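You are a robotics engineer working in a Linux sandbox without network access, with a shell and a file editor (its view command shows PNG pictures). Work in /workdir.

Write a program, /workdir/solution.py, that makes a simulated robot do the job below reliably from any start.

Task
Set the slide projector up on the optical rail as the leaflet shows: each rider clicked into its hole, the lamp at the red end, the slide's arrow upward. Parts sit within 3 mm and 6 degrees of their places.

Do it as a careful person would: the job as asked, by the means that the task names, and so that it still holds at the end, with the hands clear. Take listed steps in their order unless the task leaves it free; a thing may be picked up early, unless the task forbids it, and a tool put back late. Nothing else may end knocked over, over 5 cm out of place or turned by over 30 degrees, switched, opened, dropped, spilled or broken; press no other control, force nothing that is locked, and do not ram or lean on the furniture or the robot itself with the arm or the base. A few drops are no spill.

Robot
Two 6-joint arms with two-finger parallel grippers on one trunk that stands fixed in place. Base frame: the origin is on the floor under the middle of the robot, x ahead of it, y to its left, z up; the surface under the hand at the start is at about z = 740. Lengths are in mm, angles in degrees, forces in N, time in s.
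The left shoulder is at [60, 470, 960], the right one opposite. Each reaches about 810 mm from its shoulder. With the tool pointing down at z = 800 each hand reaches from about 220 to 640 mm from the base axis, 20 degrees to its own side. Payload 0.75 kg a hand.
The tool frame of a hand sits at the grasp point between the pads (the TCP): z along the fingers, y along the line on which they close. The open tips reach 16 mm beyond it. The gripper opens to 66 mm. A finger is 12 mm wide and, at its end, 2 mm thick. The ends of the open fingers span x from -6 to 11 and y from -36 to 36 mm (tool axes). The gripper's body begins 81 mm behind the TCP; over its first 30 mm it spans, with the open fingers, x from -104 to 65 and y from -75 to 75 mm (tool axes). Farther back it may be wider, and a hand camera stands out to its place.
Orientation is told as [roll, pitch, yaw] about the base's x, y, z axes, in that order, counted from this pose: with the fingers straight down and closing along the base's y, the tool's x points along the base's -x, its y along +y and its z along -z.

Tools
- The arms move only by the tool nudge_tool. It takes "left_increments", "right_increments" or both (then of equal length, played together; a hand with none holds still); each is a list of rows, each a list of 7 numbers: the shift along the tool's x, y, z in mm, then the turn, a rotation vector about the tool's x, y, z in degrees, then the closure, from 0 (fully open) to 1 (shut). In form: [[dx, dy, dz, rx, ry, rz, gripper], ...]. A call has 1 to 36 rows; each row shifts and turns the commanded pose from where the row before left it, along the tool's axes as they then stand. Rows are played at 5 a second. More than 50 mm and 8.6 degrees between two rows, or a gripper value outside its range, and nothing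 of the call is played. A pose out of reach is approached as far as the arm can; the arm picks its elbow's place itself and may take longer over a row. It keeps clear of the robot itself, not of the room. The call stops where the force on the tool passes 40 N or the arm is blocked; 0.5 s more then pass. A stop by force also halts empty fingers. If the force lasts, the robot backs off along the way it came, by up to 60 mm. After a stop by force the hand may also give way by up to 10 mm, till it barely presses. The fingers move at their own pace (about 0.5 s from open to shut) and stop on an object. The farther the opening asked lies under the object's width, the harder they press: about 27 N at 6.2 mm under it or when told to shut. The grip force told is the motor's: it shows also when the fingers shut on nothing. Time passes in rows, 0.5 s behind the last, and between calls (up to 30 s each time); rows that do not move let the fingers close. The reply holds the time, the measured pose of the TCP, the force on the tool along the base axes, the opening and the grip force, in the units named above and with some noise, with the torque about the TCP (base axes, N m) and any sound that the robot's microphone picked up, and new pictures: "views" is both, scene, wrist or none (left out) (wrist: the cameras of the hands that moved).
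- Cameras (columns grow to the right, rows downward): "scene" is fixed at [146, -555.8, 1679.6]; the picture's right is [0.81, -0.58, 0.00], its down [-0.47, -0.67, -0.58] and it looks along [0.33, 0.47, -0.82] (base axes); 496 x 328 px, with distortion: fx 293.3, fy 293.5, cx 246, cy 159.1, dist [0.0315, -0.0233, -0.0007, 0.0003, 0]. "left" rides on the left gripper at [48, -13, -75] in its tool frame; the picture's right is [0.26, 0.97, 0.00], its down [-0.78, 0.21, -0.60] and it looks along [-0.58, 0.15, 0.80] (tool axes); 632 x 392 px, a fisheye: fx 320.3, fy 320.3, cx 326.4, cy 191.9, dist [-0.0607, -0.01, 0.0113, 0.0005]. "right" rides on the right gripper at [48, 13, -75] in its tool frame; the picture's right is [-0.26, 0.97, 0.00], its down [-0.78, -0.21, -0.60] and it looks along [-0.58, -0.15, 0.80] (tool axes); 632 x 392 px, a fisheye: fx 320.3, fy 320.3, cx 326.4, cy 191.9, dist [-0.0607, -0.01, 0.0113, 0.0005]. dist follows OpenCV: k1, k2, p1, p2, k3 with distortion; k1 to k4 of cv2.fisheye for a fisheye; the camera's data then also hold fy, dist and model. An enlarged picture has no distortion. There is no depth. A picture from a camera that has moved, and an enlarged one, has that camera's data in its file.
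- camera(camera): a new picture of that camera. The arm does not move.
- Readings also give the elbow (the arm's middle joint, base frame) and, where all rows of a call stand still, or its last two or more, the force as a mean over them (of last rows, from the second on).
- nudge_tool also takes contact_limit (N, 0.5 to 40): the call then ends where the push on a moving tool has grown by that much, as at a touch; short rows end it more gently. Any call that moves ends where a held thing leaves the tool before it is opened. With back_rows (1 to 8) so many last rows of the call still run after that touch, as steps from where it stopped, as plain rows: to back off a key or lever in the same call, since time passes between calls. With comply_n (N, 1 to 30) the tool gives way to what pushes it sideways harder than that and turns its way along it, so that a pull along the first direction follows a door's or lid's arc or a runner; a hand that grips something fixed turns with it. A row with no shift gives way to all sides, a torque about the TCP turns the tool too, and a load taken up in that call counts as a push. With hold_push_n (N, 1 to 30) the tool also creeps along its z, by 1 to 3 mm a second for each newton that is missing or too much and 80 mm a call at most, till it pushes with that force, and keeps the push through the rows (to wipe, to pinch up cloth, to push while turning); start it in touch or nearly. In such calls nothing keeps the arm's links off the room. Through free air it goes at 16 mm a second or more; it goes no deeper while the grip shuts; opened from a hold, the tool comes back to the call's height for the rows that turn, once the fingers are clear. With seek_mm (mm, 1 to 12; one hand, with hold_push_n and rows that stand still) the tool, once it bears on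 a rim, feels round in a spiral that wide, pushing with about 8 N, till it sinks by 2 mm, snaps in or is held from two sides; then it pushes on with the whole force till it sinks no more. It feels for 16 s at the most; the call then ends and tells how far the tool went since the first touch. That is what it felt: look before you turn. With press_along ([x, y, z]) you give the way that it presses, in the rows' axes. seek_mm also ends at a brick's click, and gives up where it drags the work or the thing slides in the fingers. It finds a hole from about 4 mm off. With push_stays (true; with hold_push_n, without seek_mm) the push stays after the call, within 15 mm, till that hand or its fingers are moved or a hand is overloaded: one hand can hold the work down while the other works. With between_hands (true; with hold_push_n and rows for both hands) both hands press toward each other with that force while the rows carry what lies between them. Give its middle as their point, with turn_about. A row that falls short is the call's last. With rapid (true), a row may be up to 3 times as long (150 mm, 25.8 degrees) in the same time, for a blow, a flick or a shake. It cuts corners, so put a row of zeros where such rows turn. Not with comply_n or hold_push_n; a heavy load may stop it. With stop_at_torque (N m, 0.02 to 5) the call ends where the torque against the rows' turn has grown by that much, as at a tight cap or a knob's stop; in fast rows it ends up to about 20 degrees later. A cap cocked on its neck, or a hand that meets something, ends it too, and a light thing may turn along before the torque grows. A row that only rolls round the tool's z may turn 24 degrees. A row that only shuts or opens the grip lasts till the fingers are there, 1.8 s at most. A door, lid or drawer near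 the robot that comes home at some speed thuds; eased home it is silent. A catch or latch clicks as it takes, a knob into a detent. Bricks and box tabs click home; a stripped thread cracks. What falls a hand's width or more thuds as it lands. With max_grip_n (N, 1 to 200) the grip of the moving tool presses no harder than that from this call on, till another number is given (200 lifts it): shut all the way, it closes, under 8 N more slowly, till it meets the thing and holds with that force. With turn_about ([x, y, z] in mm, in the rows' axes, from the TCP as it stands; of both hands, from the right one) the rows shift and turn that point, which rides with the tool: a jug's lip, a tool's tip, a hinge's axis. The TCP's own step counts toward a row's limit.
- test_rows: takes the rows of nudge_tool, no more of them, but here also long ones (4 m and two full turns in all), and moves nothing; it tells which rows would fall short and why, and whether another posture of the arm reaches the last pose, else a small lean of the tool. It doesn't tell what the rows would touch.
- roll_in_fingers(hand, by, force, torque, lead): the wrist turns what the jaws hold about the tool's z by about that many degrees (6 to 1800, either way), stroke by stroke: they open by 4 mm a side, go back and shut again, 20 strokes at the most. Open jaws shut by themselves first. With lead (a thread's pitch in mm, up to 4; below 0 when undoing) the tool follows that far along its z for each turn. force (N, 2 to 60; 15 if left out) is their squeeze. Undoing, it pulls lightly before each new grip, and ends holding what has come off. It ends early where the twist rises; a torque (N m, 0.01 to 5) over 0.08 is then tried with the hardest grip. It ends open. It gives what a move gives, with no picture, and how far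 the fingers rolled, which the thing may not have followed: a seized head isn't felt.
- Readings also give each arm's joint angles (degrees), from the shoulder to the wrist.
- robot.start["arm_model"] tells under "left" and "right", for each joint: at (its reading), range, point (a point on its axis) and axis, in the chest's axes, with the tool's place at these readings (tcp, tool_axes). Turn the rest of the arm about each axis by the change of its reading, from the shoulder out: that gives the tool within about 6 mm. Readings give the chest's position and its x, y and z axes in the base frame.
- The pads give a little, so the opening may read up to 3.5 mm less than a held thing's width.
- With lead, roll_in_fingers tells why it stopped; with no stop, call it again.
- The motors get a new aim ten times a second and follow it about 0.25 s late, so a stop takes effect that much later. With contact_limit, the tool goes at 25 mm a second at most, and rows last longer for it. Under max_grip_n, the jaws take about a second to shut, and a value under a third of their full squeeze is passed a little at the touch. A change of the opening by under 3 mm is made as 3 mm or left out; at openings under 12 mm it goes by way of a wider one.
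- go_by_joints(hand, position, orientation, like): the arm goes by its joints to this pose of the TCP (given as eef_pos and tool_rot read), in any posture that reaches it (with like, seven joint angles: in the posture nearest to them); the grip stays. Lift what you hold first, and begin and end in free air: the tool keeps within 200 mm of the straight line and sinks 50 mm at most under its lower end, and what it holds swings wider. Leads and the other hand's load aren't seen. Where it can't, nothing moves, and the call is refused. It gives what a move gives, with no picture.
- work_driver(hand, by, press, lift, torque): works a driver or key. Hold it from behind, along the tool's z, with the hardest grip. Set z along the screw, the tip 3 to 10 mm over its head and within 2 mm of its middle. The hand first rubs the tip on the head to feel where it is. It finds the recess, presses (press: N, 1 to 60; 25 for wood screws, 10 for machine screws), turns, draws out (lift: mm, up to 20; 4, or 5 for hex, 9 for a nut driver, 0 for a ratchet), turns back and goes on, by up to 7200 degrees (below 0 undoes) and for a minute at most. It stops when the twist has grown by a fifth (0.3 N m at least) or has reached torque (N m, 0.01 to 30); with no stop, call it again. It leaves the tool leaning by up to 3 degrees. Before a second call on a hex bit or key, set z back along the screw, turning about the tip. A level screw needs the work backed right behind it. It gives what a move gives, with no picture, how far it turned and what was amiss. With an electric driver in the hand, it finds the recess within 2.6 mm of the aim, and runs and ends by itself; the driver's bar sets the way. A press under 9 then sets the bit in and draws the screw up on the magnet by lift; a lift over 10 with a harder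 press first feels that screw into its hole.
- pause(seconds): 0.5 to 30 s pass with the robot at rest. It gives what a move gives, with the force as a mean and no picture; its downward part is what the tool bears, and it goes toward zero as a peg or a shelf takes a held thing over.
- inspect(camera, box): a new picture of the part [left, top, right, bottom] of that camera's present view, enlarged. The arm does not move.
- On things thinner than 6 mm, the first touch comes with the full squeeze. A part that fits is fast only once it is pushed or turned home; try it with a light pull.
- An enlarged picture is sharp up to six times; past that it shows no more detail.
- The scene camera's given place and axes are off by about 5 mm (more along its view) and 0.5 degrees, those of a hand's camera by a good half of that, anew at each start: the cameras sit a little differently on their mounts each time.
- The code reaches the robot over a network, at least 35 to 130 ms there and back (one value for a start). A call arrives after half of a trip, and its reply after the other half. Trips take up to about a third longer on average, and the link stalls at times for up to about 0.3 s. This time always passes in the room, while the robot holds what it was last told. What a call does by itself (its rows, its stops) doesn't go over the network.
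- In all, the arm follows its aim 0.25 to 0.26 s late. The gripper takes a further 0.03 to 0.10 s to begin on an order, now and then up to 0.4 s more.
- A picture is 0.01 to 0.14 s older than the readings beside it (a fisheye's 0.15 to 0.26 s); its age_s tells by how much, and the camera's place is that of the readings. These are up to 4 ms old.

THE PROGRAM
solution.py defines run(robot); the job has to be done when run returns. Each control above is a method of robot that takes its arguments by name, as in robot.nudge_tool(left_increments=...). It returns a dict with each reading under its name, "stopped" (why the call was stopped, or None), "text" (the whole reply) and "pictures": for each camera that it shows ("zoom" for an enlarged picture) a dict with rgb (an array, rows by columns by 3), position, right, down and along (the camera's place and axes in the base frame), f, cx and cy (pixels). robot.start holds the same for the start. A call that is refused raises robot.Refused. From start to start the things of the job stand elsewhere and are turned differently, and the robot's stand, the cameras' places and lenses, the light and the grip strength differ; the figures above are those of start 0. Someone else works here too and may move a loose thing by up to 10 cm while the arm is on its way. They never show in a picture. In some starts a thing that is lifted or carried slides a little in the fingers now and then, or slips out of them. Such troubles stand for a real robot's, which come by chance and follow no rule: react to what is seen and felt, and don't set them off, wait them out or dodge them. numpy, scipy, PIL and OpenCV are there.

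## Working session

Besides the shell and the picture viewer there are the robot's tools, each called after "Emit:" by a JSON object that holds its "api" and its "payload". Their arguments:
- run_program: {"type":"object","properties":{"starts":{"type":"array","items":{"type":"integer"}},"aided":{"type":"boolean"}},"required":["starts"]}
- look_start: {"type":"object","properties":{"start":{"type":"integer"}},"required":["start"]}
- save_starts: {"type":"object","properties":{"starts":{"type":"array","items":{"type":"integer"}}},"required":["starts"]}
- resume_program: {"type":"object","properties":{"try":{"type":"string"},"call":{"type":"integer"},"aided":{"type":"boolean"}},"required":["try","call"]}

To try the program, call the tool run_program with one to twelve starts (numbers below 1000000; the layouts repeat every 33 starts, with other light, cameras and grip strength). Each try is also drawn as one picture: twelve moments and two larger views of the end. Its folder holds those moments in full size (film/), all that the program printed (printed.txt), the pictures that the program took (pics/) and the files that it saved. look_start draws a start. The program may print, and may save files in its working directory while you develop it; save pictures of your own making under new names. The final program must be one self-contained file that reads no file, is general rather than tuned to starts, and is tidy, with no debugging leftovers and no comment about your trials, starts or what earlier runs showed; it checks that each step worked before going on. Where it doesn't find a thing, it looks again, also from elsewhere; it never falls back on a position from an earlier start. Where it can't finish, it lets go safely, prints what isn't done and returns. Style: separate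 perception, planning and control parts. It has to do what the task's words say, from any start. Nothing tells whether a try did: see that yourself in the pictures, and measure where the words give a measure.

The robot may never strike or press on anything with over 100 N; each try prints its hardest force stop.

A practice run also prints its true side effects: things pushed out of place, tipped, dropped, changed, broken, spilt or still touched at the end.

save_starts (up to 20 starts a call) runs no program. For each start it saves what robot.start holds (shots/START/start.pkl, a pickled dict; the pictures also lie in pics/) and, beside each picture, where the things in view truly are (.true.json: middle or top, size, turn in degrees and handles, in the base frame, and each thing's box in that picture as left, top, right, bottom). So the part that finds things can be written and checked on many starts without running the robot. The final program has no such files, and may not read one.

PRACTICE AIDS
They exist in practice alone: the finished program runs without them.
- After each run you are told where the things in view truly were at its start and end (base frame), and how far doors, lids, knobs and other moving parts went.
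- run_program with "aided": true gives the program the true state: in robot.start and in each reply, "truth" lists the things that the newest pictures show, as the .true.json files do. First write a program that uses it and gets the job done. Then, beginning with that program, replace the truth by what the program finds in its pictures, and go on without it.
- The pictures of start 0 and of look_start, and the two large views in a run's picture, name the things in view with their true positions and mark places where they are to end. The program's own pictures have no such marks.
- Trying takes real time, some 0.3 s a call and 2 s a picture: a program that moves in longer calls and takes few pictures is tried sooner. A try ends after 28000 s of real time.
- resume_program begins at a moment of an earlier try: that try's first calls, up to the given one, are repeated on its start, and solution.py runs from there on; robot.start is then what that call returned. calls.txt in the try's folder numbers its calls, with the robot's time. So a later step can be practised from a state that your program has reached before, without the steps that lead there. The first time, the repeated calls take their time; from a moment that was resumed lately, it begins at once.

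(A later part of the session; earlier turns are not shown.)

```bash
cd /workdir && cat src/20_picture.py src/25_eye.py
```

```text
# =============================================================================
# Perception: pictures, and shapes fitted to their edges
# =============================================================================

class Picture:
    """A camera picture. All poses that go with it are told in the camera's frame."""

    DIRECTIONS = 12

    def __init__(self, data):
        self.rgb = np.asarray(data["rgb"])
        self.size = np.array(self.rgb.shape[1::-1])
        self.focal = float(data["f"])
        self.centre = np.array([data["cx"], data["cy"]], float)
        self.fisheye = np.asarray(data["dist"], float) if data.get("model") == "fisheye" else None
        self.usable = np.zeros(self.rgb.shape[:2], np.uint8)
        self.usable[3:-3, 3:-3] = 1
        if self.fisheye is not None:
            rows, columns = np.indices(self.usable.shape)
            self.usable[np.hypot(columns - self.centre[0], rows - self.centre[1]) > 0.97 * self.focal] = 0

    def _bend(self, angle):
        return angle * np.polyval([*self.fisheye[::-1], 1], angle ** 2)

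    def project(self, points):
        points = np.asarray(points, float)
        if self.fisheye is None:
            scale = 1 / np.maximum(points[..., 2], 1.0)
        else:
            aside = np.maximum(length(points[..., :2]), 1e-9)
            scale = self._bend(np.minimum(np.arctan2(aside, points[..., 2]), 1.6)) / aside
        return self.centre + self.focal * points[..., :2] * scale[..., None]

    def rays(self, pixels):
        flat = (np.asarray(pixels, float) - self.centre) / self.focal
        aside = np.maximum(length(flat), 1e-9)[..., None]
        angle = np.arctan(aside)
        if self.fisheye is not None:
            for _ in range(8):
                angle = angle + aside - self._bend(angle)
        return np.concatenate([flat / aside * np.sin(angle), np.cos(angle)], -1)

    def sees(self, pixels):
        spots = np.clip(np.rint(pixels), 0, self.size - 1).astype(int)
        return self.usable[spots[..., 1], spots[..., 0]] > 0

    def cover(self, points, margin):
        """Takes the convex outline of these points out of the usable area."""
        hull = cv2.convexHull(np.clip(self.project(points), -2e4, 2e4).astype(np.int32))
        cv2.fillConvexPoly(self.usable, hull, 0)
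        cv2.polylines(self.usable, [hull], True, 0, max(1, round(2 * np.radians(margin) * self.focal)))

    def shrunk(self, focal):
        """The same picture with at most this focal length."""
        factor = min(1.0, focal / self.focal)
        if factor > 0.75:
            return self
        size = np.rint(self.size * factor).astype(int)
        factor = size[0] / self.size[0]
        small = Picture({"rgb": cv2.resize(self.rgb, size, interpolation=cv2.INTER_AREA), "f": self.focal * factor,
                         **dict(zip(("cx", "cy"), (self.centre + 0.5) * factor - 0.5))})
        small.fisheye = self.fisheye
        small.usable &= cv2.erode(cv2.resize(self.usable, size, interpolation=cv2.INTER_NEAREST_EXACT), None)
        return small

    @cached_property
    def colours(self):
        """Log brightness, red over green, and green over blue."""
        mix = np.array([[0.3, 0.5, 0.2], [1, -1, 0], [0, 1, -1]], np.float32)
        return np.log(cv2.GaussianBlur(self.rgb.astype(np.float32), (0, 0), 0.7) + 10) @ mix.T

    def sample(self, image, points):
        """The image's values at these points, and which of them are in view."""
        pixels = self.project(points)
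        spots = np.clip(np.rint(pixels), 0, self.size - 1).astype(int)
        return image[spots[..., 1], spots[..., 0]], self.sees(pixels)

    @cached_property
    def tones(self):
        """Log brightness and two colour contrasts, in which edges are measured."""
        mix = np.array([[0.3, 0.5, 0.2], [1.2, -1.2, 0], [0.5, 0.5, -1.0]], np.float32)
        return cv2.GaussianBlur(np.log(self.rgb.astype(np.float32) + 25) @ mix.T, (0, 0), 0.7)

    @cached_property
    def edge_maps(self):
        """For each edge direction, how near each pixel lies to such an edge (half size)."""
        smooth = cv2.GaussianBlur(self.tones, (0, 0), 0.6)
        gx, gy = (cv2.Sobel(smooth, cv2.CV_32F, *order) / 8 for order in ((1, 0), (0, 1)))
        xx, yy, xy = dot(gx, gx), dot(gy, gy), dot(gx, gy)
        strength, angle = np.sqrt(np.hypot(xx - yy, 2 * xy)), np.arctan2(2 * xy, xx - yy) / 2
        rows, columns = np.indices(angle.shape, np.float32)
        across = [cv2.remap(strength, columns + k * np.cos(angle), rows + k * np.sin(angle), cv2.INTER_LINEAR)
                  for k in (-1, 1, -4, 4)]
        ridge = np.maximum(strength - np.minimum(*across[2:]) - np.median(strength), 0)
        ridge = ridge / (ridge + 0.008) * (strength >= np.maximum(*across[:2])) * self.usable
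        maps = []
        for index in range(self.DIRECTIONS):
            aligned = ridge * np.clip(2 * np.cos(angle - np.float32(np.pi * index / self.DIRECTIONS)) ** 24, 0, 1)
            thick = cv2.dilate(aligned, np.ones((3, 3), np.uint8))
            maps.append(cv2.GaussianBlur(thick, (0, 0), 1.3)[::2, ::2])
        return np.array(maps)

    def crossings(self, pixels, normals, spans, reach):
        """Offsets and weights of the edges that cross each sample's normal."""
        offsets = np.arange(-reach - 5, reach + 6, dtype=float)
        tangents = normals[:, ::-1] * [-1, 1] * np.clip(spans, 2, 24)[:, None]
        grid = (pixels[:, None, None] + offsets[:, None] * normals[:, None, None]
                + np.linspace(-0.45, 0.45, 7)[:, None, None] * tangents[:, None, None]).astype(np.float32)
        profile = cv2.remap(self.tones, grid.reshape(len(pixels), -1, 2), None, cv2.INTER_LINEAR,
                            borderMode=cv2.BORDER_REPLICATE).reshape(*grid.shape[:3], 3).mean(1)
        slope = (profile[:, 5:-3] - profile[:, 3:-5]) / 2 - (profile[:, 8:] - profile[:, :-8]) / 16
        strength = length(slope) * (dot(slope, profile[:, 5:-3] - profile[:, 3:-5]) > 0)
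        strength = np.minimum(strength, length(profile[:, 5:-3] - profile[:, 3:-5]) / 2)
        before, here, after = strength[:, :-2], strength[:, 1:-1], strength[:, 2:]
        places = offsets[5:-5] + 0.5 * (after - before) / np.maximum(2 * here - before - after, 1e-6)
        peaks = np.maximum(here - 1.5 * np.median(here), 0) * ((here > before) & (here >= after))
        peaks *= self.sees(grid[:, 3, 5:-5])
        best = np.argsort(-peaks, axis=1)[:, :4]
        peaks = np.take_along_axis(peaks, best, 1)
        weights = peaks / (peaks + 0.006) * np.sqrt(peaks / (peaks[:, :1] + 1e-9))
        return np.clip(np.take_along_axis(places, best, 1), -99, 99), weights


class Fit:
    """A shape's fitted pose, the share of its edges that were found there, and how sure the pose is."""

    def __init__(self, frame, support=0.0, count=0, information=None):
        self.frame, self.support, self.count = frame, support, count
        self.information = np.zeros((6, 6)) if information is None else information


def visible_edges(picture, shape, frame, others=()):
    """Points (shape's frame), pixels, normals and pixel lengths of the edge samples in view."""
    points, tangents, spans = shape.outline(inverse(frame)[:3, 3])
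    seen = apply(frame, points)
    pixels = picture.project(seen)
    run = picture.project(seen + 0.1 * tangents @ frame[:3, :3].T) - pixels
    keep = picture.sees(pixels) & (length(run) * length(seen) > 0.02 * picture.focal)
    for other, other_frame in others:
        back = inverse(other_frame)
        keep[keep] = ~other.hides(back[:3, 3], apply(back, 0.985 * seen[keep]))
    return points[keep], pixels[keep], unit(run[keep])[:, ::-1] * [1, -1], (10 * length(run) * spans)[keep]


def search_shape(picture, shape, frames, reach, others=(), keep=3):
    """Slides each pose over the picture by up to reach degrees.

    Gives the best matches: score, pose tried, and the slide as a rotation about the camera.
    """
    span = int(np.radians(reach) * picture.focal / 2) + 1
    maps = np.pad(picture.edge_maps, ((0, 0), (span, span), (span, span)))
    windows = np.lib.stride_tricks.sliding_window_view(maps, (2 * span + 1,) * 2, (1, 2))
    found = []
    for frame in frames:
        points, pixels, normals, _ = visible_edges(picture, shape, frame, others)
        if len(points) < 10:
            continue
        spots = np.rint(pixels / 2).astype(int)
        directions = np.rint(np.arctan2(normals[:, 1], normals[:, 0]) / np.pi * picture.DIRECTIONS).astype(int)
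        scores = windows[directions % picture.DIRECTIONS, spots[:, 1], spots[:, 0]].sum(0) / (len(points) + 10)
        for _ in range(min(keep, 1 + 4 // len(frames))):
            row, column = np.unravel_index(scores.argmax(), scores.shape)
            found.append((float(scores[row, column]), frame, pixels.mean(0), 2.0 * (np.array([column, row]) - span)))
            scores[max(row - 2, 0):row + 3, max(column - 2, 0):column + 3] = 0
    found.sort(key=lambda entry: -entry[0])
    return [(score, frame, swing(*picture.rays([middle, middle + slide])))
            for score, frame, middle, slide in found[:keep]]


def fit_shape(pictures, shape, frame, spread, others=(), reach=3.0, expected=None):
    """Pulls a pose onto the pictures' edges, which lie up to reach mm away.

    spread tells how far the pose may lie from the expected one: six deviations
    or a covariance, for a step in the shape's axes.
    """
    expected = frame if expected is None else expected
    spread = np.asarray(spread, float)
    prior = np.linalg.inv(spread) if spread.ndim == 2 else np.diag(spread ** -2.0)
    result = Fit(frame)
    for width in (reach, reach / 2, reach / 4, 0.5, 0.0):
        tracks = []
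        for picture in pictures:
            points, pixels, normals, spans = visible_edges(picture, shape, frame, others)
            if len(points) >= 4:
                blur = max(0.6 + picture.focal / 2500, 0.5 * width * picture.focal / length(apply(frame, points)).mean())
                places, weights = picture.crossings(pixels, normals, spans, int(2.2 * blur) + 3)
                tracks.append((picture, points, normals, dot(pixels, normals)[:, None] + places, weights, blur))
        if not tracks:
            return result
        for _ in range(3):
            information, pull, support = np.zeros((6, 6)), np.zeros(6), []
            for picture, points, normals, places, weights, blur in tracks:
                probes = apply(frame, points[:, None] + 0.01 * np.vstack([np.zeros(3), np.eye(3)]))
                along = dot(picture.project(probes), normals[:, None])
                slope = (along[:, 1:] - along[:, :1]) / 0.01
                jacobian = np.hstack([slope, np.radians(np.cross(points, slope))])
                misses = places - along[:, :1]
                match = weights * np.exp(-0.5 * (misses / blur) ** 2)
                share = match / (match.sum(1, keepdims=True) + 0.2)
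                information += (jacobian.T * share.sum(1)) @ jacobian / (2 * blur ** 2)
                pull += jacobian.T @ dot(share, misses) / (2 * blur ** 2)
                support.append(1.2 * share.sum(1))
            frame = frame @ step_pose(np.linalg.solve(information + prior,
                                                      pull + prior @ step_between(frame, expected)))
        support = np.concatenate(support)
        result = Fit(frame, support.mean(), len(support), information)
    return result


def camera_pose(data):
    axes = np.array([data["right"], data["down"], data["along"]], float).T
    return pose(turn(turn_of(axes)), data["position"])


def find_camera_mount(picture, nominal, opening):
    """Where a hand camera truly sits in the tool frame, told by its view of the fingers."""
    fingers, tool = finger_outline(opening), inverse(nominal)
    tries = [shift(*unit(tool[:3, 3]) * depth) @ tool for depth in range(-9, 10, 3)]
    fits = [fit_shape([picture], fingers, pose(tool[:3, :3], slide @ frame[:3, 3]), [5, 5, 5, 0.3, 0.3, 0.3],
                      reach=2, expected=tool) for _, frame, slide in search_shape(picture, fingers, tries, 6)]
    best = max(fits, key=lambda fit: fit.support)
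    return inverse(best.frame) if best.support > 0.7 else None


def cover_fingers(picture, mount, opening):
    for hull, side in itertools.product(FINGER_HULLS, (-1, 1)):
        picture.cover(apply(inverse(mount), np.vstack([finger_points(hull, side, opening + give)
                                                       for give in (0, 1.5)])), 0.6)
class View(Picture):
    """A picture of a hand camera, with the arm's posture at that moment."""

    def __init__(self, data, eye):
        super().__init__(data)
        self.eye, self.joints = eye, eye.arm.joints
        cover_fingers(self, eye.mount, eye.arm.opening)

    @property
    def camera(self):
        return self.eye.arm.links.forward(self.joints + self.eye.arm.offsets) @ self.eye.mount

    def colours_at(self, points):
        """The colours at these points (base frame), counted from the table's, and which are in view."""
        colours, seen = self.sample(self.colours, apply(inverse(self.camera), points))
        return colours - self.eye.grey, seen

    def match(self, shape, frame, spread, others=()):
        """Fits a shape that is expected at this pose; poses are told in the base frame."""
        camera = self.camera
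        back = inverse(camera)
        expected, others = back @ frame, [(other, back @ other_frame) for other, other_frame in others]
        spread = np.diag(np.square(spread)) if np.ndim(spread) == 1 else spread
        middle = apply(expected, shape.middle)
        aside = (np.eye(3) - np.outer(unit(middle), unit(middle))) @ expected[:3, :3] @ np.hstack(
            [np.eye(3), np.radians(np.cross(np.eye(3), shape.middle)).T])
        gain = spread @ aside.T @ np.linalg.inv(aside @ spread @ aside.T + 0.1 * np.eye(3))
        scale = np.repeat([1, np.radians(shape.radius)], 3)
        sizes, ways = np.linalg.eigh((spread - gain @ aside @ spread) * np.outer(scale, scale))
        counts = [min(int(np.sqrt(size) * 0.7), most) for size, most in zip(sizes[4:], (1, 4))]
        tries = [expected @ step_pose(ways[:, 4:] @ (np.sqrt(sizes[4:]) * steps * 2.5 / np.add(counts, 0.7)) / scale)
                 for steps in itertools.product(*(range(-count, count + 1) for count in counts))]
        reach = np.degrees(np.arctan2(2.2 * np.sqrt(np.trace(aside @ spread @ aside.T)), length(middle)))
        starts = [expected]
        for _, tried, slide in search_shape(self.shrunk(1.6 * length(middle)), shape, tries, min(reach, 12), others):
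            spot = apply(tried, shape.middle)
            starts.append(tried @ step_pose(gain @ (slide @ spot - spot)))
        fits = [fit_shape([self], shape, start, spread, others, length(middle) / 70, expected) for start in starts]
        steps = [step_between(expected, fit.frame) for fit in fits]
        best = fits[np.argmax([fit.support * fit.count / (fit.count + 6) - 0.003 * step @ np.linalg.solve(spread, step)
                               for fit, step in zip(fits, steps)])]
        best.frame = camera @ best.frame
        return best


class Eye:
    """The camera on one hand."""

    def __init__(self, arm):
        self.arm = arm
        data = arm.link.robot.start["pictures"][arm.name]
        self.lens = Picture(data)
        nominal = inverse(arm.read_pose) @ camera_pose(data)
        found = find_camera_mount(self.lens, nominal, arm.opening)
        self.mount = nominal if found is None else found
        self.grey = np.array([5.0, 0.0, 0.0])

    @property
    def pose(self):
        return self.arm.pose @ self.mount

    def glance(self):
        return View(self.arm.link.call("camera", camera=self.arm.name)["pictures"][self.arm.name], self)

    def study(self, points, margin):
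        """An enlarged picture of these points with a margin in mm."""
        seen = apply(inverse(self.pose), np.reshape(points, (-1, 3)))
        pixels = np.clip(self.lens.project(seen), 0, self.lens.size)
        half = np.ptp(pixels, axis=0).max() / 2 + margin * self.lens.focal / length(seen).mean()
        half = np.clip(half, 50, self.lens.size.min() / 2)
        middle = np.clip((pixels.min(0) + pixels.max(0)) / 2, half, self.lens.size - half)
        box = np.rint([*(middle - half), *(middle + half)]).astype(int).tolist()
        return View(self.arm.link.call("inspect", camera=self.arm.name, box=box)["pictures"]["zoom"], self)


class Landmark:
    """Something that stands level and still, a known height above the table."""

    def __init__(self, frame, level):
        self.place = np.array([*frame[:2, 3], heading(frame[:3, 0])])
        self.level = level

    def frame(self, table, place=None):
        x, y, yaw = self.place if place is None else place
        return pose(turn(EZ * yaw), (x, y, table + self.level))


class Calibration:
    """Finds the joints' offsets and the table's height from sightings of landmarks."""

    OFFSET_SPREAD = np.array([1.5, 1, 1, 3, 3, 3])
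    CAMERA_SPREAD = [0.6, 0.6, 0.6, 0.2, 0.2, 0.2]
    TABLE, TABLE_SPREAD = 740.0, 2.0

    def __init__(self, arms):
        self.arms, self.sightings, self.table = arms, [], self.TABLE

    def add(self, view, landmark, fit):
        seen = inverse(view.camera) @ fit.frame
        spread = 4 * np.linalg.inv(fit.information + 0.01 * np.eye(6)) + spread_at(seen, self.CAMERA_SPREAD)
        self.sightings.append((view.eye, view.joints, landmark, seen, np.linalg.inv(np.linalg.cholesky(spread))))
        self.solve()

    def solve(self):
        landmarks = list(dict.fromkeys(sighting[2] for sighting in self.sightings))

        def split(values):
            return (dict(zip(self.arms, values[:12].reshape(2, 6))), values[12],
                    dict(zip(landmarks, values[13:].reshape(-1, 3))))

        def misses(values):
            offsets, table, places = split(values)
            rows = [values[:12] / np.tile(self.OFFSET_SPREAD, 2), [(table - self.TABLE) / self.TABLE_SPREAD]]
            for eye, joints, landmark, seen, weight in self.sightings:
                camera = eye.arm.links.forward(joints + offsets[eye.arm]) @ eye.mount
                miss = weight @ step_between(camera @ seen, landmark.frame(table, places[landmark]))
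                rows.append(miss / (1 + miss @ miss / 30) ** 0.25)
            return np.concatenate(rows)

        start = np.concatenate([*(arm.offsets for arm in self.arms), [self.table], *(mark.place for mark in landmarks)])
        offsets, self.table, places = split(least_squares(misses, start, max_nfev=12, ftol=1e-3).x)
        for arm in self.arms:
            arm.offsets = offsets[arm]
        for landmark in landmarks:
            landmark.place = places[landmark]
```

```bash
cd /workdir && cat src/30_ground.py src/35_find.py src/40_scene.py
```

```text
class Grid:
    """Square cells over the part of the table that the arms can get near."""

    LOW, HIGH = np.array([100.0, -860.0]), np.array([940.0, 860.0])

    def __init__(self, cell):
        self.cell = cell
        self.places = np.stack(np.meshgrid(*map(np.arange, self.LOW, self.HIGH, (cell, cell)), indexing="ij"), -1)
        self.size = np.array(self.places.shape[:2])

    def points(self, height):
        return np.dstack([self.places, np.full(self.size, height)])

    def at(self, image, points):
        spots = np.clip(np.rint((np.asarray(points)[..., :2] - self.LOW) / self.cell), 0, self.size - 1).astype(int)
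        return image[spots[..., 0], spots[..., 1]]

    def paint(self, image, points, value):
        """Fills the convex outline of these points."""
        spots = (np.reshape(points, (-1, np.shape(points)[-1]))[:, :2] - self.LOW)[:, ::-1] / self.cell
        cv2.fillConvexPoly(image, cv2.convexHull(np.rint(16 * spots).astype(np.int32)), float(value), shift=4)
        return image

    def disc(self, radius):
        span = np.arange(-int(radius / self.cell), int(radius / self.cell) + 1) * self.cell
        return (np.hypot(span, span[:, None]) <= radius).astype(np.uint8)


GROUND = Grid(4.0)


# Colours as log brightness, red over green and green over blue, counted from the table's: middle and tolerance.
COLOURS = {
    "table": ((-0.05, 0, 0), (0.35, 0.02, 0.03)),
    "wood": ((-0.1, 0.23, 0.33), (0.5, 0.1, 0.14)),
    "grey": ((-0.4, 0.05, 0), (0.5, 0.05, 0.08)),
    "black": ((-1.4, 0.05, 0), (0.7, 0.15, 0.2)),
    "white": ((0.25, 0.06, 0.045), (0.45, 0.04, 0.04)),
    "green": ((-0.9, -0.5, 0.17), (0.8, 0.35, 0.15)),
    "blue": ((-0.7, -0.25, -0.5), (0.5, 0.35, 0.3)),
    "yellow": ((-0.3, 0.27, 1.3), (0.7, 0.14, 0.65)),
    "orange": ((-0.4, 0.66, 0.85), (0.6, 0.22, 0.42)),
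    "red": ((-0.6, 0.9, 0.1), (0.7, 0.5, 0.25)),
}


def likeness(colours, name):
    """Near 1 where the colours are of this name, near 0 elsewhere."""
    middle, tolerance = COLOURS[name]
    squares = np.square((colours - middle) / tolerance)
    return 1 / (1 + dot(squares, np.square(squares)))


def table_colour(views, height):
    """The commonest nearly grey colour on the table in front of the robot."""
    points = GROUND.points(height)[::4, ::4]
    points = points[(abs(points[..., 0] - 500) < 220) & (abs(points[..., 1]) < 620)]
    samples = [view.sample(view.colours, apply(inverse(view.camera), points)) for view in views]
    colours = np.vstack([colours[seen & (abs(colours[:, 1:]).max(1) < 0.2) & (abs(colours[:, 0] - 5) < 0.45)]
                         for colours, seen in samples] + [views[0].eye.grey])
    near = length((colours[::len(colours) // 200 + 1, None] - colours) / [0.2, 0.025, 0.025]) < 1
    return np.median(colours[near[near.sum(1).argmax()]], axis=0)


def guess_rail(view, height):
    """Poses at which the picture shows two dark feet with a bright bar between them."""
    colours, seen = view.colours_at(GROUND.points(height + 12))
    evidence = np.where(seen, np.clip((-colours[..., 0] - 0.25) / 0.35, 0, 1), 0.25).astype(np.float32)
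    span = np.arange(-44, 45) * GROUND.cell
    scores, yaws = [], np.arange(0, 180, 5)
    for yaw in yaws:
        x, y = np.moveaxis(abs(np.dstack(np.meshgrid(span, span, indexing="ij")) @ turn(EZ * yaw)[:2, :2]), -1, 0)
        feet = (abs(x - 120) < 16) & (y > 20) & (y < 60)
        around = (x < 165) & (y < 85) & ((abs(x - 120) > 28) | (y > 70) | (y < 10))
        scores.append(cv2.filter2D(evidence, -1, feet / feet.sum() - 1.5 * around / around.sum()))
    best, guesses = np.max(scores, axis=0), []
    for _ in range(3):
        cell = np.unravel_index(best.argmax(), best.shape)
        guesses.append(pose(turn(EZ * yaws[np.argmax([score[cell] for score in scores])]), (*GROUND.places[cell], height)))
        best[length(GROUND.places - GROUND.places[cell]) < 40] = -1
    return guesses


def outlines(mask):
    """The outlines of a mask's patches, the largest first, as places on the table."""
    contours = cv2.findContours(mask.astype(np.uint8), cv2.RETR_EXTERNAL, cv2.CHAIN_APPROX_SIMPLE)[0]
    return [GROUND.LOW + GROUND.cell * contour[:, 0, ::-1] for contour in sorted(contours, key=cv2.contourArea)[::-1]]


def opened(mask, width):
    """The mask without the details that are narrower than this."""
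    kernel = np.ones((int(width / GROUND.cell) | 1,) * 2, np.uint8)
    return cv2.morphologyEx(mask.astype(np.uint8), cv2.MORPH_OPEN, kernel)


def depth_in(mask):
    return GROUND.cell * cv2.distanceTransform(mask.astype(np.uint8), cv2.DIST_L2, 5)


class Ground:
    """The table top as overviews show it: where it ends, its boards, and the large things that stand on it."""

    BOARD = 9.0

    def __init__(self, views, table):
        self.table = table
        points, layers = GROUND.points(table + 4), []
        for view in views:
            colours, seen = view.colours_at(points)
            steep = unit(view.camera[:3, 3] - points)[..., 2] > 0.5
            layers.append(np.ma.array(colours, mask=np.dstack([~(seen & steep)] * 3), dtype=np.float32))
        colours = np.ma.median(np.ma.stack(layers), axis=0).filled(-9)
        bare = opened(likeness(colours, "table") > 0.5, 12)
        self.top = GROUND.paint(np.zeros_like(bare), np.vstack(outlines(opened(bare, 50))), 1) > 0
        wood = (likeness(colours, "wood") > 0.5) & self.top
        self.boards = np.zeros_like(bare)
        for outline in outlines(opened(wood, 12)):
            box = cv2.minAreaRect(outline.astype(np.float32))
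            if min(box[1]) > 80:
                GROUND.paint(self.boards, cv2.boxPoints(box), 1)
        self.plain = (bare | wood) & self.top & (abs(colours[..., 0]) < 0.3)
        behind_edge = np.maximum.accumulate(self.top, axis=0) | ~self.top.any(0)
        self.strange = opened(behind_edge & (bare + self.boards == 0), 85)
        self.heights = (table + self.BOARD * self.boards).astype(np.float32)
CONVINCING = 0.58


def propose(views, kind, ground, taken):
    """Places that show a patch of the part's colour and size, the likeliest first."""
    clear = ground.top & (ground.strange == 0)
    free = np.ones(GROUND.size, np.uint8)
    for shape, frame in taken:
        for box in shape.corners:
            GROUND.paint(free, apply(frame, box), 0)
    free, backdrop = depth_in(free) > 10, np.where(depth_in(clear) > 6, 1, 0.15)
    width = kind.shape.radius / 3.2 / GROUND.cell
    heights, scores = ground.table + np.array([15, 12 + 0.55 * kind.shape.high[:, 2].max()]), []
    for height in heights:
        points, votes, weights = GROUND.points(height), 0, 0.05
        for view in views:
            colours, seen = view.colours_at(points)
            rays = unit(view.camera[:3, 3] - points)
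            telling = GROUND.at(backdrop, points - rays * (height - ground.table) / rays[..., 2:])
            weight = seen * rays[..., 2] ** 4 * np.sqrt(telling)
            votes += weight * np.sqrt(telling) * likeness(colours, kind.colour) * (1 - likeness(colours, "table"))
            weights += weight
        evidence = votes / weights * free
        scores.append(cv2.GaussianBlur(evidence, (0, 0), width) - 1.2 * cv2.GaussianBlur(evidence, (0, 0), 3 * width))
    best = np.max(scores, axis=0) * free * (depth_in(~clear) < 50)
    if kind.fixture:
        best *= 1 + 1.5 * (depth_in(ground.boards == 0) < 20)
    while best.max() > 0.02:
        cell = np.unravel_index(best.argmax(), best.shape)
        yield np.array([*GROUND.places[cell], heights[np.argmax([score[cell] for score in scores])]])
        best[length(GROUND.places - GROUND.places[cell]) < 1.1 * kind.shape.radius] = 0


def lay(shape, rotation, place, floor):
    """The pose of a shape that is turned so, with its middle over the place, resting on the floor."""
    frame = pose(rotation, np.r_[place[:2], 0] - rotation @ shape.middle)
    return shift(z=floor - apply(frame, shape.corners)[..., 2].min()) @ frame


def face_down(side):
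    """A rotation that turns this side of a part downward."""
    return turn(180 * EX) if side[2] > 0.5 else swing(side, -EZ)


def fixtures(kind, frame):
    """The wooden socket or stand that a loose part is in, if it stands upright."""
    return [(kind.fixture, frame)] if kind.fixture and frame[2, 2] > 0.98 else []


def colour_share(view, kind, frame, others=()):
    """How much of the part's surface in view has the colour that it should have."""
    points, names = kind.shape.skin
    points = apply(frame, points[names == kind.colour])
    colours, seen = view.colours_at(points)
    for shape, shape_frame in [(kind.shape, frame), *others]:
        back = inverse(shape_frame)
        seen &= ~shape.hides(apply(back, view.camera[:3, 3]), apply(back, points))
    return likeness(colours[seen], kind.colour).sum() / (seen.sum() + 1)


def belief(view, kind, fit, others=()):
    """How well edges and colour bear out a fit: over CONVINCING for a right one."""
    return fit.support * fit.count / (fit.count + 5) * min(1, 0.4 + 2.5 * colour_share(view, kind, fit.frame, others))


def arrow_up(view, frame):
    """The slide's pose, turned by quarters so that its z axis follows the arrow."""
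    def brightness(turned):
        face = np.sign(apply(inverse(turned), view.camera[:3, 3])[0])
        marks = [(face, y, z) for y, z in ((-4.5, 29), (4.5, 29), (0, 33), (0, 19))]
        return view.colours_at(apply(turned, marks))[0][:, 0].mean()

    return min((frame @ quarter for quarter in QUARTERS), key=brightness)


def recognise(view, kind, place, floor, others=()):
    """Finds a part that lies near this place in any attitude. Gives the belief in it and its pose."""
    shape, camera = kind.shape, view.camera
    back, distance = inverse(camera), length(place - camera[:3, 3])
    small = view.shrunk(1.3 * distance)
    tries = [lay(shape, turn(EZ * yaw) @ face_down(side), place, floor)
             for side in (-EZ, EZ, -EX, EY, EX, -EY)[:6 if len(kind.twins) == 1 else 4] for yaw in range(0, 360, 10)]
    nods = [np.zeros(3), 5 * EZ, -5 * EZ] + [turn(EZ * way) @ (11 * EX) for way in range(0, 360, 60)]
    for reach, keep in ((0.6 * shape.radius + 10, 16), (6, 8), (6, 6)):
        found = []
        for _, tried, slide in search_shape(small, shape, back @ tries, np.degrees(reach / distance), keep=4 * keep):
            frame, ray = camera @ tried, camera[:3, :3] @ slide @ apply(tried, shape.middle)
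            middle = camera[:3, 3] + ray * (apply(frame, shape.middle)[2] - camera[2, 3]) / ray[2]
            if all(length(turn_of(inverse(rival) @ frame @ twin)) > 7 for rival, _ in found for twin in kind.twins):
                found.append((frame, middle))
        tries = [lay(shape, turn(nod) @ frame[:3, :3], middle, floor) for frame, middle in found[:keep] for nod in nods]
    fits = []
    for frame in tries[::len(nods)]:
        frame, wobble = max((frame @ twin for twin in kind.twins), key=lambda twin: twin[2, 2]), 8
        if fixtures(kind, frame):
            frame, wobble = lay(shape, swing(frame[:3, 2], EZ) @ frame[:3, :3], apply(frame, shape.middle), floor), 2
        hiding = [(other, back @ other_frame) for other, other_frame in [*others, *fixtures(kind, frame)]]
        fit = fit_shape([view], shape, back @ frame, [8, 8, 8, wobble, wobble, 8], hiding, reach=5)
        fit.frame = camera @ fit.frame
        fits.append((belief(view, kind, fit, others), fit.frame))
    score, frame = max(fits, key=lambda entry: entry[0])
    return score, arrow_up(view, frame) if kind is SLIDE else frame


def find_rail(view, guesses, wobble):
    """The rail's best fit near these poses, for a camera that may be turned by wobble degrees."""
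    fits = []
    for guess in guesses:
        spread = np.diag(np.square([8, 8, 1, 0.1, 0.1, 3])) + spread_at(
            inverse(view.camera) @ guess, wobble * np.array([1.5, 1.5, 4, 1, 1, 1]))
        fits.append(view.match(RAIL_SHAPE, guess, spread))
    return max(fits, key=lambda fit: fit.support * fit.count / (fit.count + 30)
               + 0.3 * colour_share(view, RAIL, fit.frame))


def is_rail(fit, view):
    """Whether a fit shows much of the rail, with its red end."""
    return fit.support > 0.62 and fit.count > 100 and colour_share(view, RAIL, fit.frame) > 0.08
# =============================================================================
# The scene: what is known about the parts, and where the leaflet wants them
# =============================================================================

class Part:
    """One part. It is lost, loose, held, or in a seat (turned there by its twist)."""

    def __init__(self, kind):
        self.kind = kind
        self.frame, self.lost = None, True
        self.seat, self.twist = None, None
        self.setbacks = Counter()

    @property
    def middle(self):
        return apply(self.frame, self.kind.shape.middle)

    @property
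    def corners(self):
        return apply(self.frame, self.kind.shape.corners).reshape(-1, 3)


class Seat:
    """The place of one part on the rail; base is the seat of the part that carries it."""

    def __init__(self, kind, station, offset, base=None):
        self.kind, self.base = kind, base
        self.frame = offset if base is None else base.frame @ offset
        self.name = f"{kind.name} at station {station + 1}"

    def accepts(self, kind, twist):
        return (kind is self.kind and (kind is not SLIDE or twist[2, 2] > 0.5)
                and any(np.allclose(twist, twin, atol=1e-6) for twin in kind.twins))


def leaflet():
    """All seats, in the order of the leaflet's steps; stations count from the red end."""
    riders = [Seat(RIDER, i, shift(x, 0, 22)) for i, x in enumerate(HOLES)]
    stems = [Seat(kind, i, shift(z=18), riders[i]) for i, kind in enumerate((LAMP, HOLDER, HOLDER, HOLDER, SCREEN))]
    mounts = [Seat(kind, i, shift(21 if stems[i].kind is LAMP else 0, 0, 42), stems[i])
              for i, kind in enumerate((FILTER, CONDENSER, SLIDE, OBJECTIVE))]
    return riders + stems + mounts


class Scene:
    def __init__(self):
        self.seats = leaflet()
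        self.parts = [Part(seat.kind) for seat in self.seats]
        self.rail = Part(RAIL)
        self.empty_fixtures = []
        self.ground = None

    def occupant(self, seat):
        return next((part for part in self.parts if part.seat is seat), None)

    def is_done(self, seat):
        part = self.occupant(seat)
        return part is not None and seat.accepts(part.kind, part.twist)

    def is_ready(self, seat):
        return seat.base is None or self.is_done(seat.base)

    def loose(self):
        return [part for part in self.parts if not part.lost and part.seat is None]

    def place_rail(self, frame):
        self.rail.frame, self.rail.lost = pose(turn(EZ * heading(frame[:3, 0])), (*frame[:2, 3], self.ground.table)), False
        for part in self.parts:
            if part.seat:
                part.frame = self.rail.frame @ part.seat.frame @ part.twist

    def solids(self, without=None):
        """Shapes and poses of everything that is known to stand on the table, but for one part."""
        parts = [part for part in [self.rail, *self.parts] if not part.lost and part is not without]
        stands = [stand for part in self.loose() if part is not without for stand in fixtures(part.kind, part.frame)]
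        return [(part.kind.shape, part.frame) for part in parts] + stands + self.empty_fixtures

    def neighbours(self, place, without=None):
        return [(shape, frame) for shape, frame in self.solids(without)
                if length(apply(frame, shape.middle) - place) < shape.radius + 90]

    def assembly(self, seat):
        """The rail with all that is on it but this seat's part, as one shape in the seat's frame."""
        pieces = [(part.kind.shape, part.seat.frame @ part.twist) for part in self.parts if part.seat not in (None, seat)]
        return Shape.joined([(shape, inverse(seat.frame) @ frame) for shape, frame in [(RAIL_SHAPE, spin()), *pieces]])
```

```bash
cd /workdir && cat src/50_plan.py src/55_haul.py src/60_arm.py
```

```text
# =============================================================================
# Planning: grasps, routes, stops on the way, and the rail's place
# =============================================================================

FINE = Grid(2.0)
STAND_OFF = 45.0


class Obstacles:
    """Height maps of the scene, grown by several margins."""

    MARGINS = ((2, 0.3), (6, 2), (12, 5), (18, 12), (26, 20))

    def __init__(self, scene, without=None):
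        ground = scene.ground
        heights = GROUND.at(ground.heights, FINE.places)
        boxes = [box for shape, frame in scene.solids(without) for box in apply(frame, shape.corners)]
        for box in sorted(boxes, key=lambda box: box[:, 2].max()):
            FINE.paint(heights, box, box[:, 2].max())
        self.layers = np.dstack([cv2.dilate(heights, FINE.disc(radius)) + rise for radius, rise in self.MARGINS])
        self.unknown = ground.table + np.minimum(1.5 * depth_in(ground.strange), 260)
        self.table = ground.table

    def cost(self, frames, opening):
        """For each tool pose: 0 in the clear, more near things, infinite where the gripper would touch them."""
        skin = gripper_skin(opening)
        tiers = 2 * (skin[:, 2:] < -15) + np.arange(3)
        costs = []
        for batch in np.array_split(frames, len(frames) // 2000 + 1):
            points = skin @ batch[:, :3, :3].swapaxes(1, 2) + batch[:, None, :3, 3]
            tops = np.take_along_axis(FINE.at(self.layers, points), tiers[None], 2)
            depths = (tops - points[..., 2:]).max(1)
            doubt = np.maximum((GROUND.at(self.unknown, points) - points[..., 2]).max(1), 0) / 20
            costs.append(np.where(depths[:, 0] > 0, np.inf, np.clip(depths[:, 1:] / 4, 0, 1) @ [1.2, 0.4] + doubt))
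        return np.concatenate(costs)

    def lift(self, points):
        """How far these points must rise to pass safely over everything."""
        tops = np.maximum(FINE.at(self.layers, points)[:, -1], GROUND.at(self.unknown, points))
        return max((np.maximum(tops + 12, self.table + 62) - points[:, 2]).max(), 0)


def nearest_arm(arms, place):
    return min(arms, key=lambda arm: length(place[:2] - arm.links.shoulder[:2]))


def route(arm, obstacles, end, skin):
    """Tool poses that lead to the end pose, with these points of the tool above all obstacles."""
    links = arm.links
    first, last = links.solve(arm.pose), links.solve(end)
    frames = links.forward(np.linspace(first, last, 2 + int((abs(last - first) / [3, 4, 5, 7, 7, 7]).max())))
    heights = np.array([frame[2, 3] + obstacles.lift(apply(frame, skin)) for frame in frames])
    frames[:, 2, 3] = np.minimum(np.maximum.accumulate(heights), np.maximum.accumulate(heights[::-1])[::-1])
    return [*links.pulled_in(frames), end]


def viewpoint(arm, obstacles, target, bearing, tilt, distance):
    """A tool pose from which the camera sees the target, about from this side and at this slant."""
    mount, outward = arm.eye.mount[:3, 3], heading(target - arm.links.shoulder)
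    frames, costs = [], []
    for way, slant, aside in itertools.product(range(-90, 91, 15), range(-10, 41, 10), (15, 25, 35, 45)):
        rotation = turn(EZ * (outward + way)) @ turn(-EY * slant) @ DOWN
        ray = turn(unit(np.cross(mount, EZ)) * aside) @ EZ
        frames.append(pose(rotation, target - rotation @ (mount + distance * ray)))
        costs.append(((way - bearing) / 25) ** 2 + ((slant - tilt) / 12) ** 2 + ((aside - 22) / 18) ** 2
                     + max(slant + aside - 60, 0) + max(target[2] + 150 - frames[-1][2, 3], 0))
    frames = np.array(frames)
    costs += np.minimum(arm.links.strain(frames) + (3 * obstacles.cost(frames, FULL_OPENING) if obstacles else 0), 1e3)
    return arm.links.pulled_in(frames[costs.argmin()])


@cache
def grasps(kind):
    """For each pinch of a kind, the tool poses (part's frame) at which only the pads touch the part."""
    result = []
    for axis, point, width, _ in kind.pinches:
        tips = finger_skin([0], opening_for(width) - 4, 4, 1.5)
        skin = np.vstack([finger_skin(range(0, 64, 4), opening, 7, 1.5) for opening in (width + 1, opening_for(width))]
                         + [tips - EZ * back for back in range(-1, 60, 4)])
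        frames = []
        for across, angle in itertools.product((axis, -axis), np.arange(0, 360, 7.5)):
            along = turn(axis * angle) @ np.roll(axis, 1)
            frame = pose(np.column_stack([np.cross(across, along), across, along]), point) @ shift(*-PAD)
            if kind.shape.distance(apply(frame, skin)).min() > 0:
                frames.append(frame)
        result.append(np.reshape(frames, (-1, 4, 4)))
    return result


class Hold:
    """A way to hold a part: the arm, the number of the pinch, and the tool's pose in the part's frame."""

    def __init__(self, part, arm, pinch, grasp):
        self.part, self.arm, self.pinch, self.grasp = part, arm, pinch, grasp
        self.width = part.kind.pinches[pinch][2]

    @property
    def cost(self):
        return self.part.kind.pinches[self.pinch][3] + self.part.setbacks[self.arm, self.pinch]


class Stop:
    """A pose at which a part can be let go: on the table, or twisted so in a seat."""

    def __init__(self, frame, seat=None, twist=None):
        self.frame, self.seat, self.twist = frame, seat, twist


def holds_of(part, arms):
    return [Hold(part, arm, pinch, grasp) for arm in arms for pinch, frames in enumerate(grasps(part.kind))
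            for grasp in frames]


def hold_costs(holds, frames, obstacles):
    """For each pose of the part and each hold, how hard it is to take or leave the part there."""
    columns = []
    for (arm, _), group in itertools.groupby(holds, key=lambda hold: (hold.arm, hold.pinch)):
        group = list(group)
        tools = np.array(frames)[:, None] @ np.array([hold.grasp for hold in group])
        slant = angle_between(tools[..., :3, 2], -EZ)
        costs = np.where(slant < 95, (slant / 50) ** 4 + (tools[..., 2, 0] + 0.25) ** 2, np.inf)
        opening = opening_for(group[0].width)
        for term in (lambda frames: arm.links.strain(frames) / 2,
                     lambda frames: arm.links.strain(shift(z=group[0].part.kind.entry + 15) @ frames) / 2,
                     lambda frames: obstacles.cost(frames, opening),
                     lambda frames: obstacles.cost(frames @ shift(z=-0.6 * STAND_OFF), opening) / 3):
            live = costs < 15
            costs[live] += term(tools[live])
            costs[~live] = np.inf
        columns.append(costs)
    return np.hstack(columns)


def seat_stops(scene, part):
    """The free seats that the part fits into, with each twist that fits."""
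    twists = {RIDER.entry: HALF_TURNS, HOLDER.entry: [spin(z=90 * i) for i in range(4)]}.get(part.kind.entry, SLIDE.twins)
    return [Stop(scene.rail.frame @ seat.frame @ twist, seat, twist) for seat in scene.seats for twist in twists
            if seat.kind.entry == part.kind.entry and scene.is_ready(seat) and scene.occupant(seat) in (None, part)]


def table_stops(scene, part, arms, keep_clear=None):
    """Poses at which the part can lie on free, level spots within easy reach."""
    ground, shape = scene.ground, part.kind.shape
    free = (ground.top & (ground.strange == 0) & (ground.plain | (ground.boards == 0))).astype(np.uint8)
    for other, frame in scene.solids(part):
        for box in other.corners:
            GROUND.paint(free, apply(frame, box), 0)
    if keep_clear is not None:
        free[keep_clear] = 0
    room = np.minimum(depth_in(free), 10 + depth_in(ground.boards) + depth_in(ground.boards == 0))
    cramp = np.maximum(shape.radius + 30 - room, 0) + np.where(room < 0.8 * shape.radius + 8, np.inf, 0)
    cramp += np.maximum(110 - depth_in(ground.top), 0)
    stretches = [abs(length(GROUND.places - arm.links.shoulder[:2]) - 470) / 5 for arm in arms]
    stops = []
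    for stretch in 2 * [np.maximum(*stretches), *stretches]:
        cell = np.unravel_index((cramp + stretch).argmin(), GROUND.size)
        if np.isfinite(cramp[cell]):
            stops += [Stop(lay(shape, turn(EZ * yaw) @ face_down(side), GROUND.places[cell], ground.heights[cell]))
                      for side in part.kind.sides for yaw in range(0, 360, 30)]
            cramp[length(GROUND.places - GROUND.places[cell]) < 70] = np.inf
    return stops


class Leg:
    """One carry of a part, and the cost of the whole way that it begins."""

    def __init__(self, cost, hold, stop):
        self.cost, self.hold, self.stop = cost, hold, stop


def plan_carry(scene, part, arms, goals, held=None):
    """The first leg of the cheapest way to one of the goals, by stops at which the grasp is changed."""
    obstacles, holds = Obstacles(scene, part), holds_of(part, arms)
    hold_prices = np.array([hold.cost for hold in holds])
    first_holds = [held] if held else holds
    taking = np.zeros(1) if held else hold_prices + hold_costs(holds, [part.frame], obstacles)[0]
    stops, costs = goals, hold_costs(holds, [goal.frame for goal in goals], obstacles)
    to_go = np.array([length(turn_of(inverse(part.frame) @ goal.frame)) / 180 for goal in goals])
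    to_go *= 1.5 if part.kind.fixture else 0.2

    def best_leg():
        leaving = hold_costs(first_holds, [stop.frame for stop in stops], obstacles) if held else costs
        totals = taking + leaving + to_go[:, None]
        row, column = np.unravel_index(totals.argmin(), totals.shape)
        return Leg(totals[row, column], first_holds[column], stops[row])

    leg = best_leg()
    if leg.cost > taking.min() + (costs + hold_prices + to_go[:, None]).min() + 2.5:
        halts = table_stops(scene, part, arms) + ([] if part.kind is RIDER else seat_stops(scene, part))
        stops, costs = goals + halts, np.vstack([costs, hold_costs(holds, [halt.frame for halt in halts], obstacles)])
        to_go = np.r_[to_go, np.full(len(halts), np.inf)]
        prices = np.array([4 if stop.seat else 2.5 for stop in stops])
        for _ in range(4):
            to_go = np.minimum(to_go, prices + (costs + hold_prices + (costs + to_go[:, None]).min(0)).min(1))
        leg = best_leg()
    return leg
def rail_points(places, points):
    """Where points of the rail lie on the table, for rail places given as x, y and yaw."""
    turned = np.exp(1j * np.radians(places[..., 2:])) * (np.array(points)[:, :2] @ [1, 1j])
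    return places[..., None, :2] + np.stack([turned.real, turned.imag], -1)


class RailPlanner:
    """Finds a place for the rail at which both arms reach their seats, and the moves that take it there."""

    FEET = [(x, y) for x in (-136, -104, 104, 136) for y in (-60, 60)]
    ENDS = [(x, y) for x in (-165, 165) for y in (-15, 15)]
    OUTLINE = FEET + ENDS + [(x, y) for x in (-120, -60, 0, 60, 120) for y in (-22, 22)]

    def __init__(self, scene, arms):
        self.scene, self.arms, ground = scene, arms, scene.ground
        self.start = np.array([*scene.rail.frame[:2, 3], heading(scene.rail.frame[:3, 0])])
        self.floor, self.air = (depth_in(mask) - depth_in(~mask) for mask in (
            ground.top & (ground.boards + ground.strange == 0), ground.strange == 0))
        self.gaps = {part: depth_in(GROUND.paint(np.ones(GROUND.size, np.uint8), part.corners, 0))
                     for part in scene.loose() if length(part.middle[:2] - self.start[:2]) < 380}

    def frame(self, place):
        return pose(turn(EZ * place[2]), (*place[:2], self.scene.ground.table))

    def squeeze(self, places):
        rooms = (GROUND.at(room, rail_points(places, points)).min(-1)
                 for room, points in ((self.floor, self.FEET), (self.air, self.ENDS)))
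        return sum((np.maximum(16 - room, 0) / 6) ** 2 for room in rooms)

    def in_the_way(self, places):
        """For each loose part nearby, whether it is in the way of the rail at each place."""
        outline = rail_points(places, self.OUTLINE)
        return {part: GROUND.at(gap, outline).min(-1) < 14 for part, gap in self.gaps.items()}

    def stretch(self, places):
        """How far the arms have to stretch to bring each part to its seat."""
        cost, parts = 0, self.scene.loose()
        for seat in self.scene.seats:
            if not self.scene.is_done(seat):
                arms = {nearest_arm(self.arms, part.middle) for part in parts if part.kind is seat.kind} or self.arms
                spots = rail_points(places, [seat.frame[:3, 3]])
                reach = np.min([length(spots[..., 0, :] - arm.links.shoulder[:2]) for arm in arms], axis=0)
                cost = cost + (np.maximum(reach - 500, 0) / 100) ** 2
        return cost + (np.maximum(100 - GROUND.at(depth_in(self.scene.ground.top), rail_points(places, self.ENDS)), 0)
                       .max(-1) / 25) ** 2

    def berth(self):
        """The best place for the rail, or None where a move would not pay."""
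        places = np.stack(np.meshgrid(np.arange(340, 560, 8), np.arange(-200, 201, 8), np.arange(0, 360, 10)), -1)
        places = places[self.squeeze(places) < 0.1]
        costs = self.stretch(places) + 0.3 * sum(self.in_the_way(places).values())
        costs += abs(wrap(places[:, 2] - self.start[2])) / 90
        if len(places) == 0 or self.stretch(self.start) < costs.min() + 4:
            return None
        return places[costs.argmin()].astype(float)

    def next_move(self):
        """The hold, the rail's poses and the parts to clear for the next move; None if it stays."""
        berth = self.berth()
        if berth is None:
            return None
        middle = (self.start[:2] + berth[:2]) / 2
        spots = [self.start[:2], berth[:2]]
        for lure in (middle, *(arm.links.shoulder[:2] for arm in self.arms)):
            appeal = np.minimum(np.minimum(self.floor + 16, self.air), 182) - length(GROUND.places - lure) / 5
            spots.append(GROUND.places[np.unravel_index(
                np.where(length(GROUND.places - middle) < 150, appeal, -np.inf).argmax(), GROUND.size)])
        yaws = [self.start[2], *(berth[2] + np.arange(0, 360, 30))]
        nodes = np.array([(*spot, yaw) for spot in spots for yaw in yaws])
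        steps = nodes - nodes[:, None]
        steps[..., 2] = wrap(steps[..., 2])
        paths = nodes[:, None, None] + steps[:, :, None] * np.linspace(0.1, 1, 10)[:, None]
        blockers = {part: hits.any(-1) for part, hits in self.in_the_way(paths).items()}
        links = 3 + self.squeeze(paths).sum(-1) / 2 + length(steps) / 200 + np.where(abs(steps[..., 2]) > 125, np.inf, 0)
        links += sum(hits * (1.5 if part.kind is RIDER else 12) for part, hits in blockers.items())

        rail, frames = self.scene.rail, np.array([self.frame(node) for node in nodes])
        holds = [hold for hold in holds_of(rail, self.arms) if hold.grasp[2, 2] < -0.75]
        costs = hold_costs(holds, frames, Obstacles(self.scene, rail)) + [hold.cost / 2 for hold in holds]
        rolls = np.array([hold.arm.links.solve(frames @ hold.grasp)[:, 5] for hold in holds]).T
        pairs = np.where(abs(rolls - rolls[:, None]) < 175, costs + costs[:, None], np.inf)
        links += pairs.min(2)
        to_go = np.where((nodes == berth).all(1), 0, np.inf)
        for _ in range(3):
            to_go = np.minimum(to_go, (links + to_go).min(1))
        end = (links[0] + to_go).argmin()
        if not links[0, end] + to_go[end] < 200:
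            return None
        count = int(length(steps[0, end] / [12, 12, 5])) + 2
        return (holds[pairs[0, end].argmin()],
                [self.frame(self.start + share * steps[0, end]) for share in np.linspace(0, 1, count)],
                [part for part, hits in blockers.items() if hits[0, end]])
# =============================================================================
# Control: moving the arms
# =============================================================================

class Trouble(Exception):
    """A step did not work out."""


class Link:
    """The line to the robot. Keeps the latest readings."""

    def __init__(self, robot):
        self.robot = robot
        self.readings = robot.start

    def call(self, tool, **arguments):
        try:
            reply = getattr(self.robot, tool)(**arguments)
        except self.robot.Refused as refusal:
            raise Trouble(f"{tool} was refused: {refusal}") from refusal
        if "left_eef_pos" in reply:
            self.readings = reply
        return reply


class Arm:
    """One arm. Poses are true ones: the readings, corrected by the joints' calibrated offsets."""

    STIFFNESS = np.array([1.5, 4.5, 4.5, 0.85, 2.0, 0.3])
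    USUAL_SAG = np.array([0, -0.3, 0.1, 0, 0, 0])

    def __init__(self, link, name):
        self.link, self.name = link, name
        start = link.robot.start
        self.links = Kinematics(start["arm_model"][name], np.array(start["chest position"]))
        self.side = np.sign(self.links.shoulder[1])
        self.offsets = np.zeros(6)
        self.aim = self.links.solve(self.read_pose)
        self.closure = 0.0
        self.clicks = 0
        self.sag = np.zeros(6)
        self.slack = np.array([0.14, 0.82, 0.36])
        self.eye = Eye(self)

    def reading(self, key):
        return self.link.readings[f"{self.name}_{key}"]

    @property
    def read_pose(self):
        rotation = Rotation.from_euler("xyz", self.reading("tool_rot"), degrees=True).as_matrix()
        return pose(rotation @ DOWN, self.reading("eef_pos"))

    @property
    def joints(self):
        return self.links.solve(self.read_pose)

    @property
    def pose(self):
        return self.links.forward(self.joints + self.offsets)

    @property
    def opening(self):
        return self.reading("grip_width")

    def joints_for(self, frame):
        return self.links.solve(frame) - self.offsets

    def rows_through(self, aims, pace):
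        """Rows that take the aim through these joint angles, by at most pace mm a row."""
        rows = []
        for aim in aims:
            for count in itertools.count(max(1, int(np.ceil(abs(aim - self.aim).max() / 12)))):
                frames = self.links.forward(np.linspace(self.aim, aim, count + 1))
                steps = np.array([step_between(a, b) for a, b in zip(frames, frames[1:])])
                if length(steps[:, :3]).max() <= pace and length(steps[:, 3:]).max() <= min(8.4, 1 + pace / 4):
                    break
            rows += [[*step, self.closure] for step in steps.tolist()]
            self.aim = np.array(aim)
        return rows

    def play(self, rows, rest=0, **options):
        rows = rows + [[0.0] * 6 + [self.closure]] * rest
        for first in range(0, len(rows), 36):
            reply = self.link.call("nudge_tool", **{f"{self.name}_increments": rows[first:first + 36]}, **options)
            self.clicks += "snap" in reply["text"] or "click" in reply["text"]
            if reply["stopped"]:
                self.forget_aim()
                raise Trouble(f"the {self.name} arm was stopped: {reply['stopped']}")

    def set_fingers(self, opening, rest=0):
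        """The fingers go to this opening with the next rows, or at once in so many still rows."""
        self.closure = float(np.clip(1 - opening / FULL_OPENING, 0, 1))
        if rest:
            self.play([], rest)

    def forget_aim(self):
        """For when the robot has changed the commanded pose by itself."""
        self.aim = self.joints
        self.sag = np.zeros(6)

    def travel(self, frames, pace=45.0, rest=0):
        """Moves through these poses, straight in joint space, each big joint led by its slack."""
        stations, aims = [self.joints] + [self.joints_for(frame) for frame in frames], []
        self.sag = self.USUAL_SAG.copy()
        for start, end in zip(stations, stations[1:]):
            lead = self.sag + np.r_[np.clip((end - start)[:3] / 0.3, -1, 1) * self.slack, 0, 0, 0]
            aims += [end + lead] if aims else [start + lead, end + lead]
        self.play(self.rows_through(aims, pace), rest)
        self.note_lag(stations[-2])

    def inch(self, point, target, weights=(1, 1, 0.3), rest=0):
        """One short shift that takes a point of the tool to the target.

        The three big joints stick till their aim leads them by their slack, while the wrist follows at once.
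        """
        joints = self.joints
        lead = (self.aim - joints - self.sag)[:3]
        to_aims = np.linalg.inv(self.links.jacobian(self.aim))[:, :3]
        to_point = self.links.jacobian(joints + self.offsets, point)[:3] * np.array(weights)[:, None]
        wanted = (target - apply(self.pose, point)) * weights

        def attempt(ways):
            response = (to_point * [*abs(ways), 1, 1, 1]) @ to_aims
            missing = wanted + to_point[:, :3] @ (abs(ways) * (ways * self.slack - lead))
            move = np.linalg.solve(response.T @ response + 1e-3 * np.eye(3), response.T @ missing)
            change = to_aims @ move
            swallowed = np.clip(lead + change[:3], -self.slack, self.slack) - lead
            change[:3] -= swallowed
            doubt = 0.15 * to_point[:, :3] * swallowed * (abs(change[:3]) > 1e-6)
            return np.sum((to_point @ change - wanted) ** 2) + np.sum(doubt ** 2) + 1e-3 * move @ move, move

        move = min((attempt(np.array(ways)) for ways in itertools.product((-1, 0, 1), repeat=3)), key=lambda a: a[0])[1]
        aimed = self.links.forward(self.aim)
        count = int(length(move) // 14) + 1
        self.aim = self.links.solve(shift(*move) @ aimed)
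        self.play([[*(move @ aimed[:3, :3] / count).tolist(), 0.0, 0.0, 0.0, self.closure]] * count, rest)
        self.note_lag(joints, lead)

    def note_lag(self, joints_before, lead_before=None):
        """Works out where in its slack each big joint stands, and learns the slack when a joint turns round."""
        gap, moved = (self.aim - self.joints)[:3], (self.joints - joints_before)[:3]
        ways = np.sign(moved) * (abs(moved) > [0.06, 0.1, 0.15])
        lead = gap - self.sag[:3]
        if lead_before is not None:
            surplus = np.where(ways != 0, ways * lead - self.slack, np.maximum(abs(lead) - self.slack, 0))
            self.slack = np.clip(self.slack + 0.15 * np.clip(surplus, -0.4, 0.4) * (lead * lead_before < 0), 0.03, 1.3)
        self.sag[:3] = gap - np.where(ways != 0, ways * self.slack, np.clip(lead, -self.slack, self.slack))

    def lean(self, forces, point, frame=None, rest=0):
        """Pushes with a point of the tool by each force in turn, by aiming the soft joints past where they stand."""
        joints = self.joints if frame is None else self.joints_for(frame)
        give = np.degrees(self.links.jacobian(joints + self.offsets, point)[:3]) / 1000 / self.STIFFNESS
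        self.play(self.rows_through([joints + self.sag + force @ give for force in forces], 8), rest)
```

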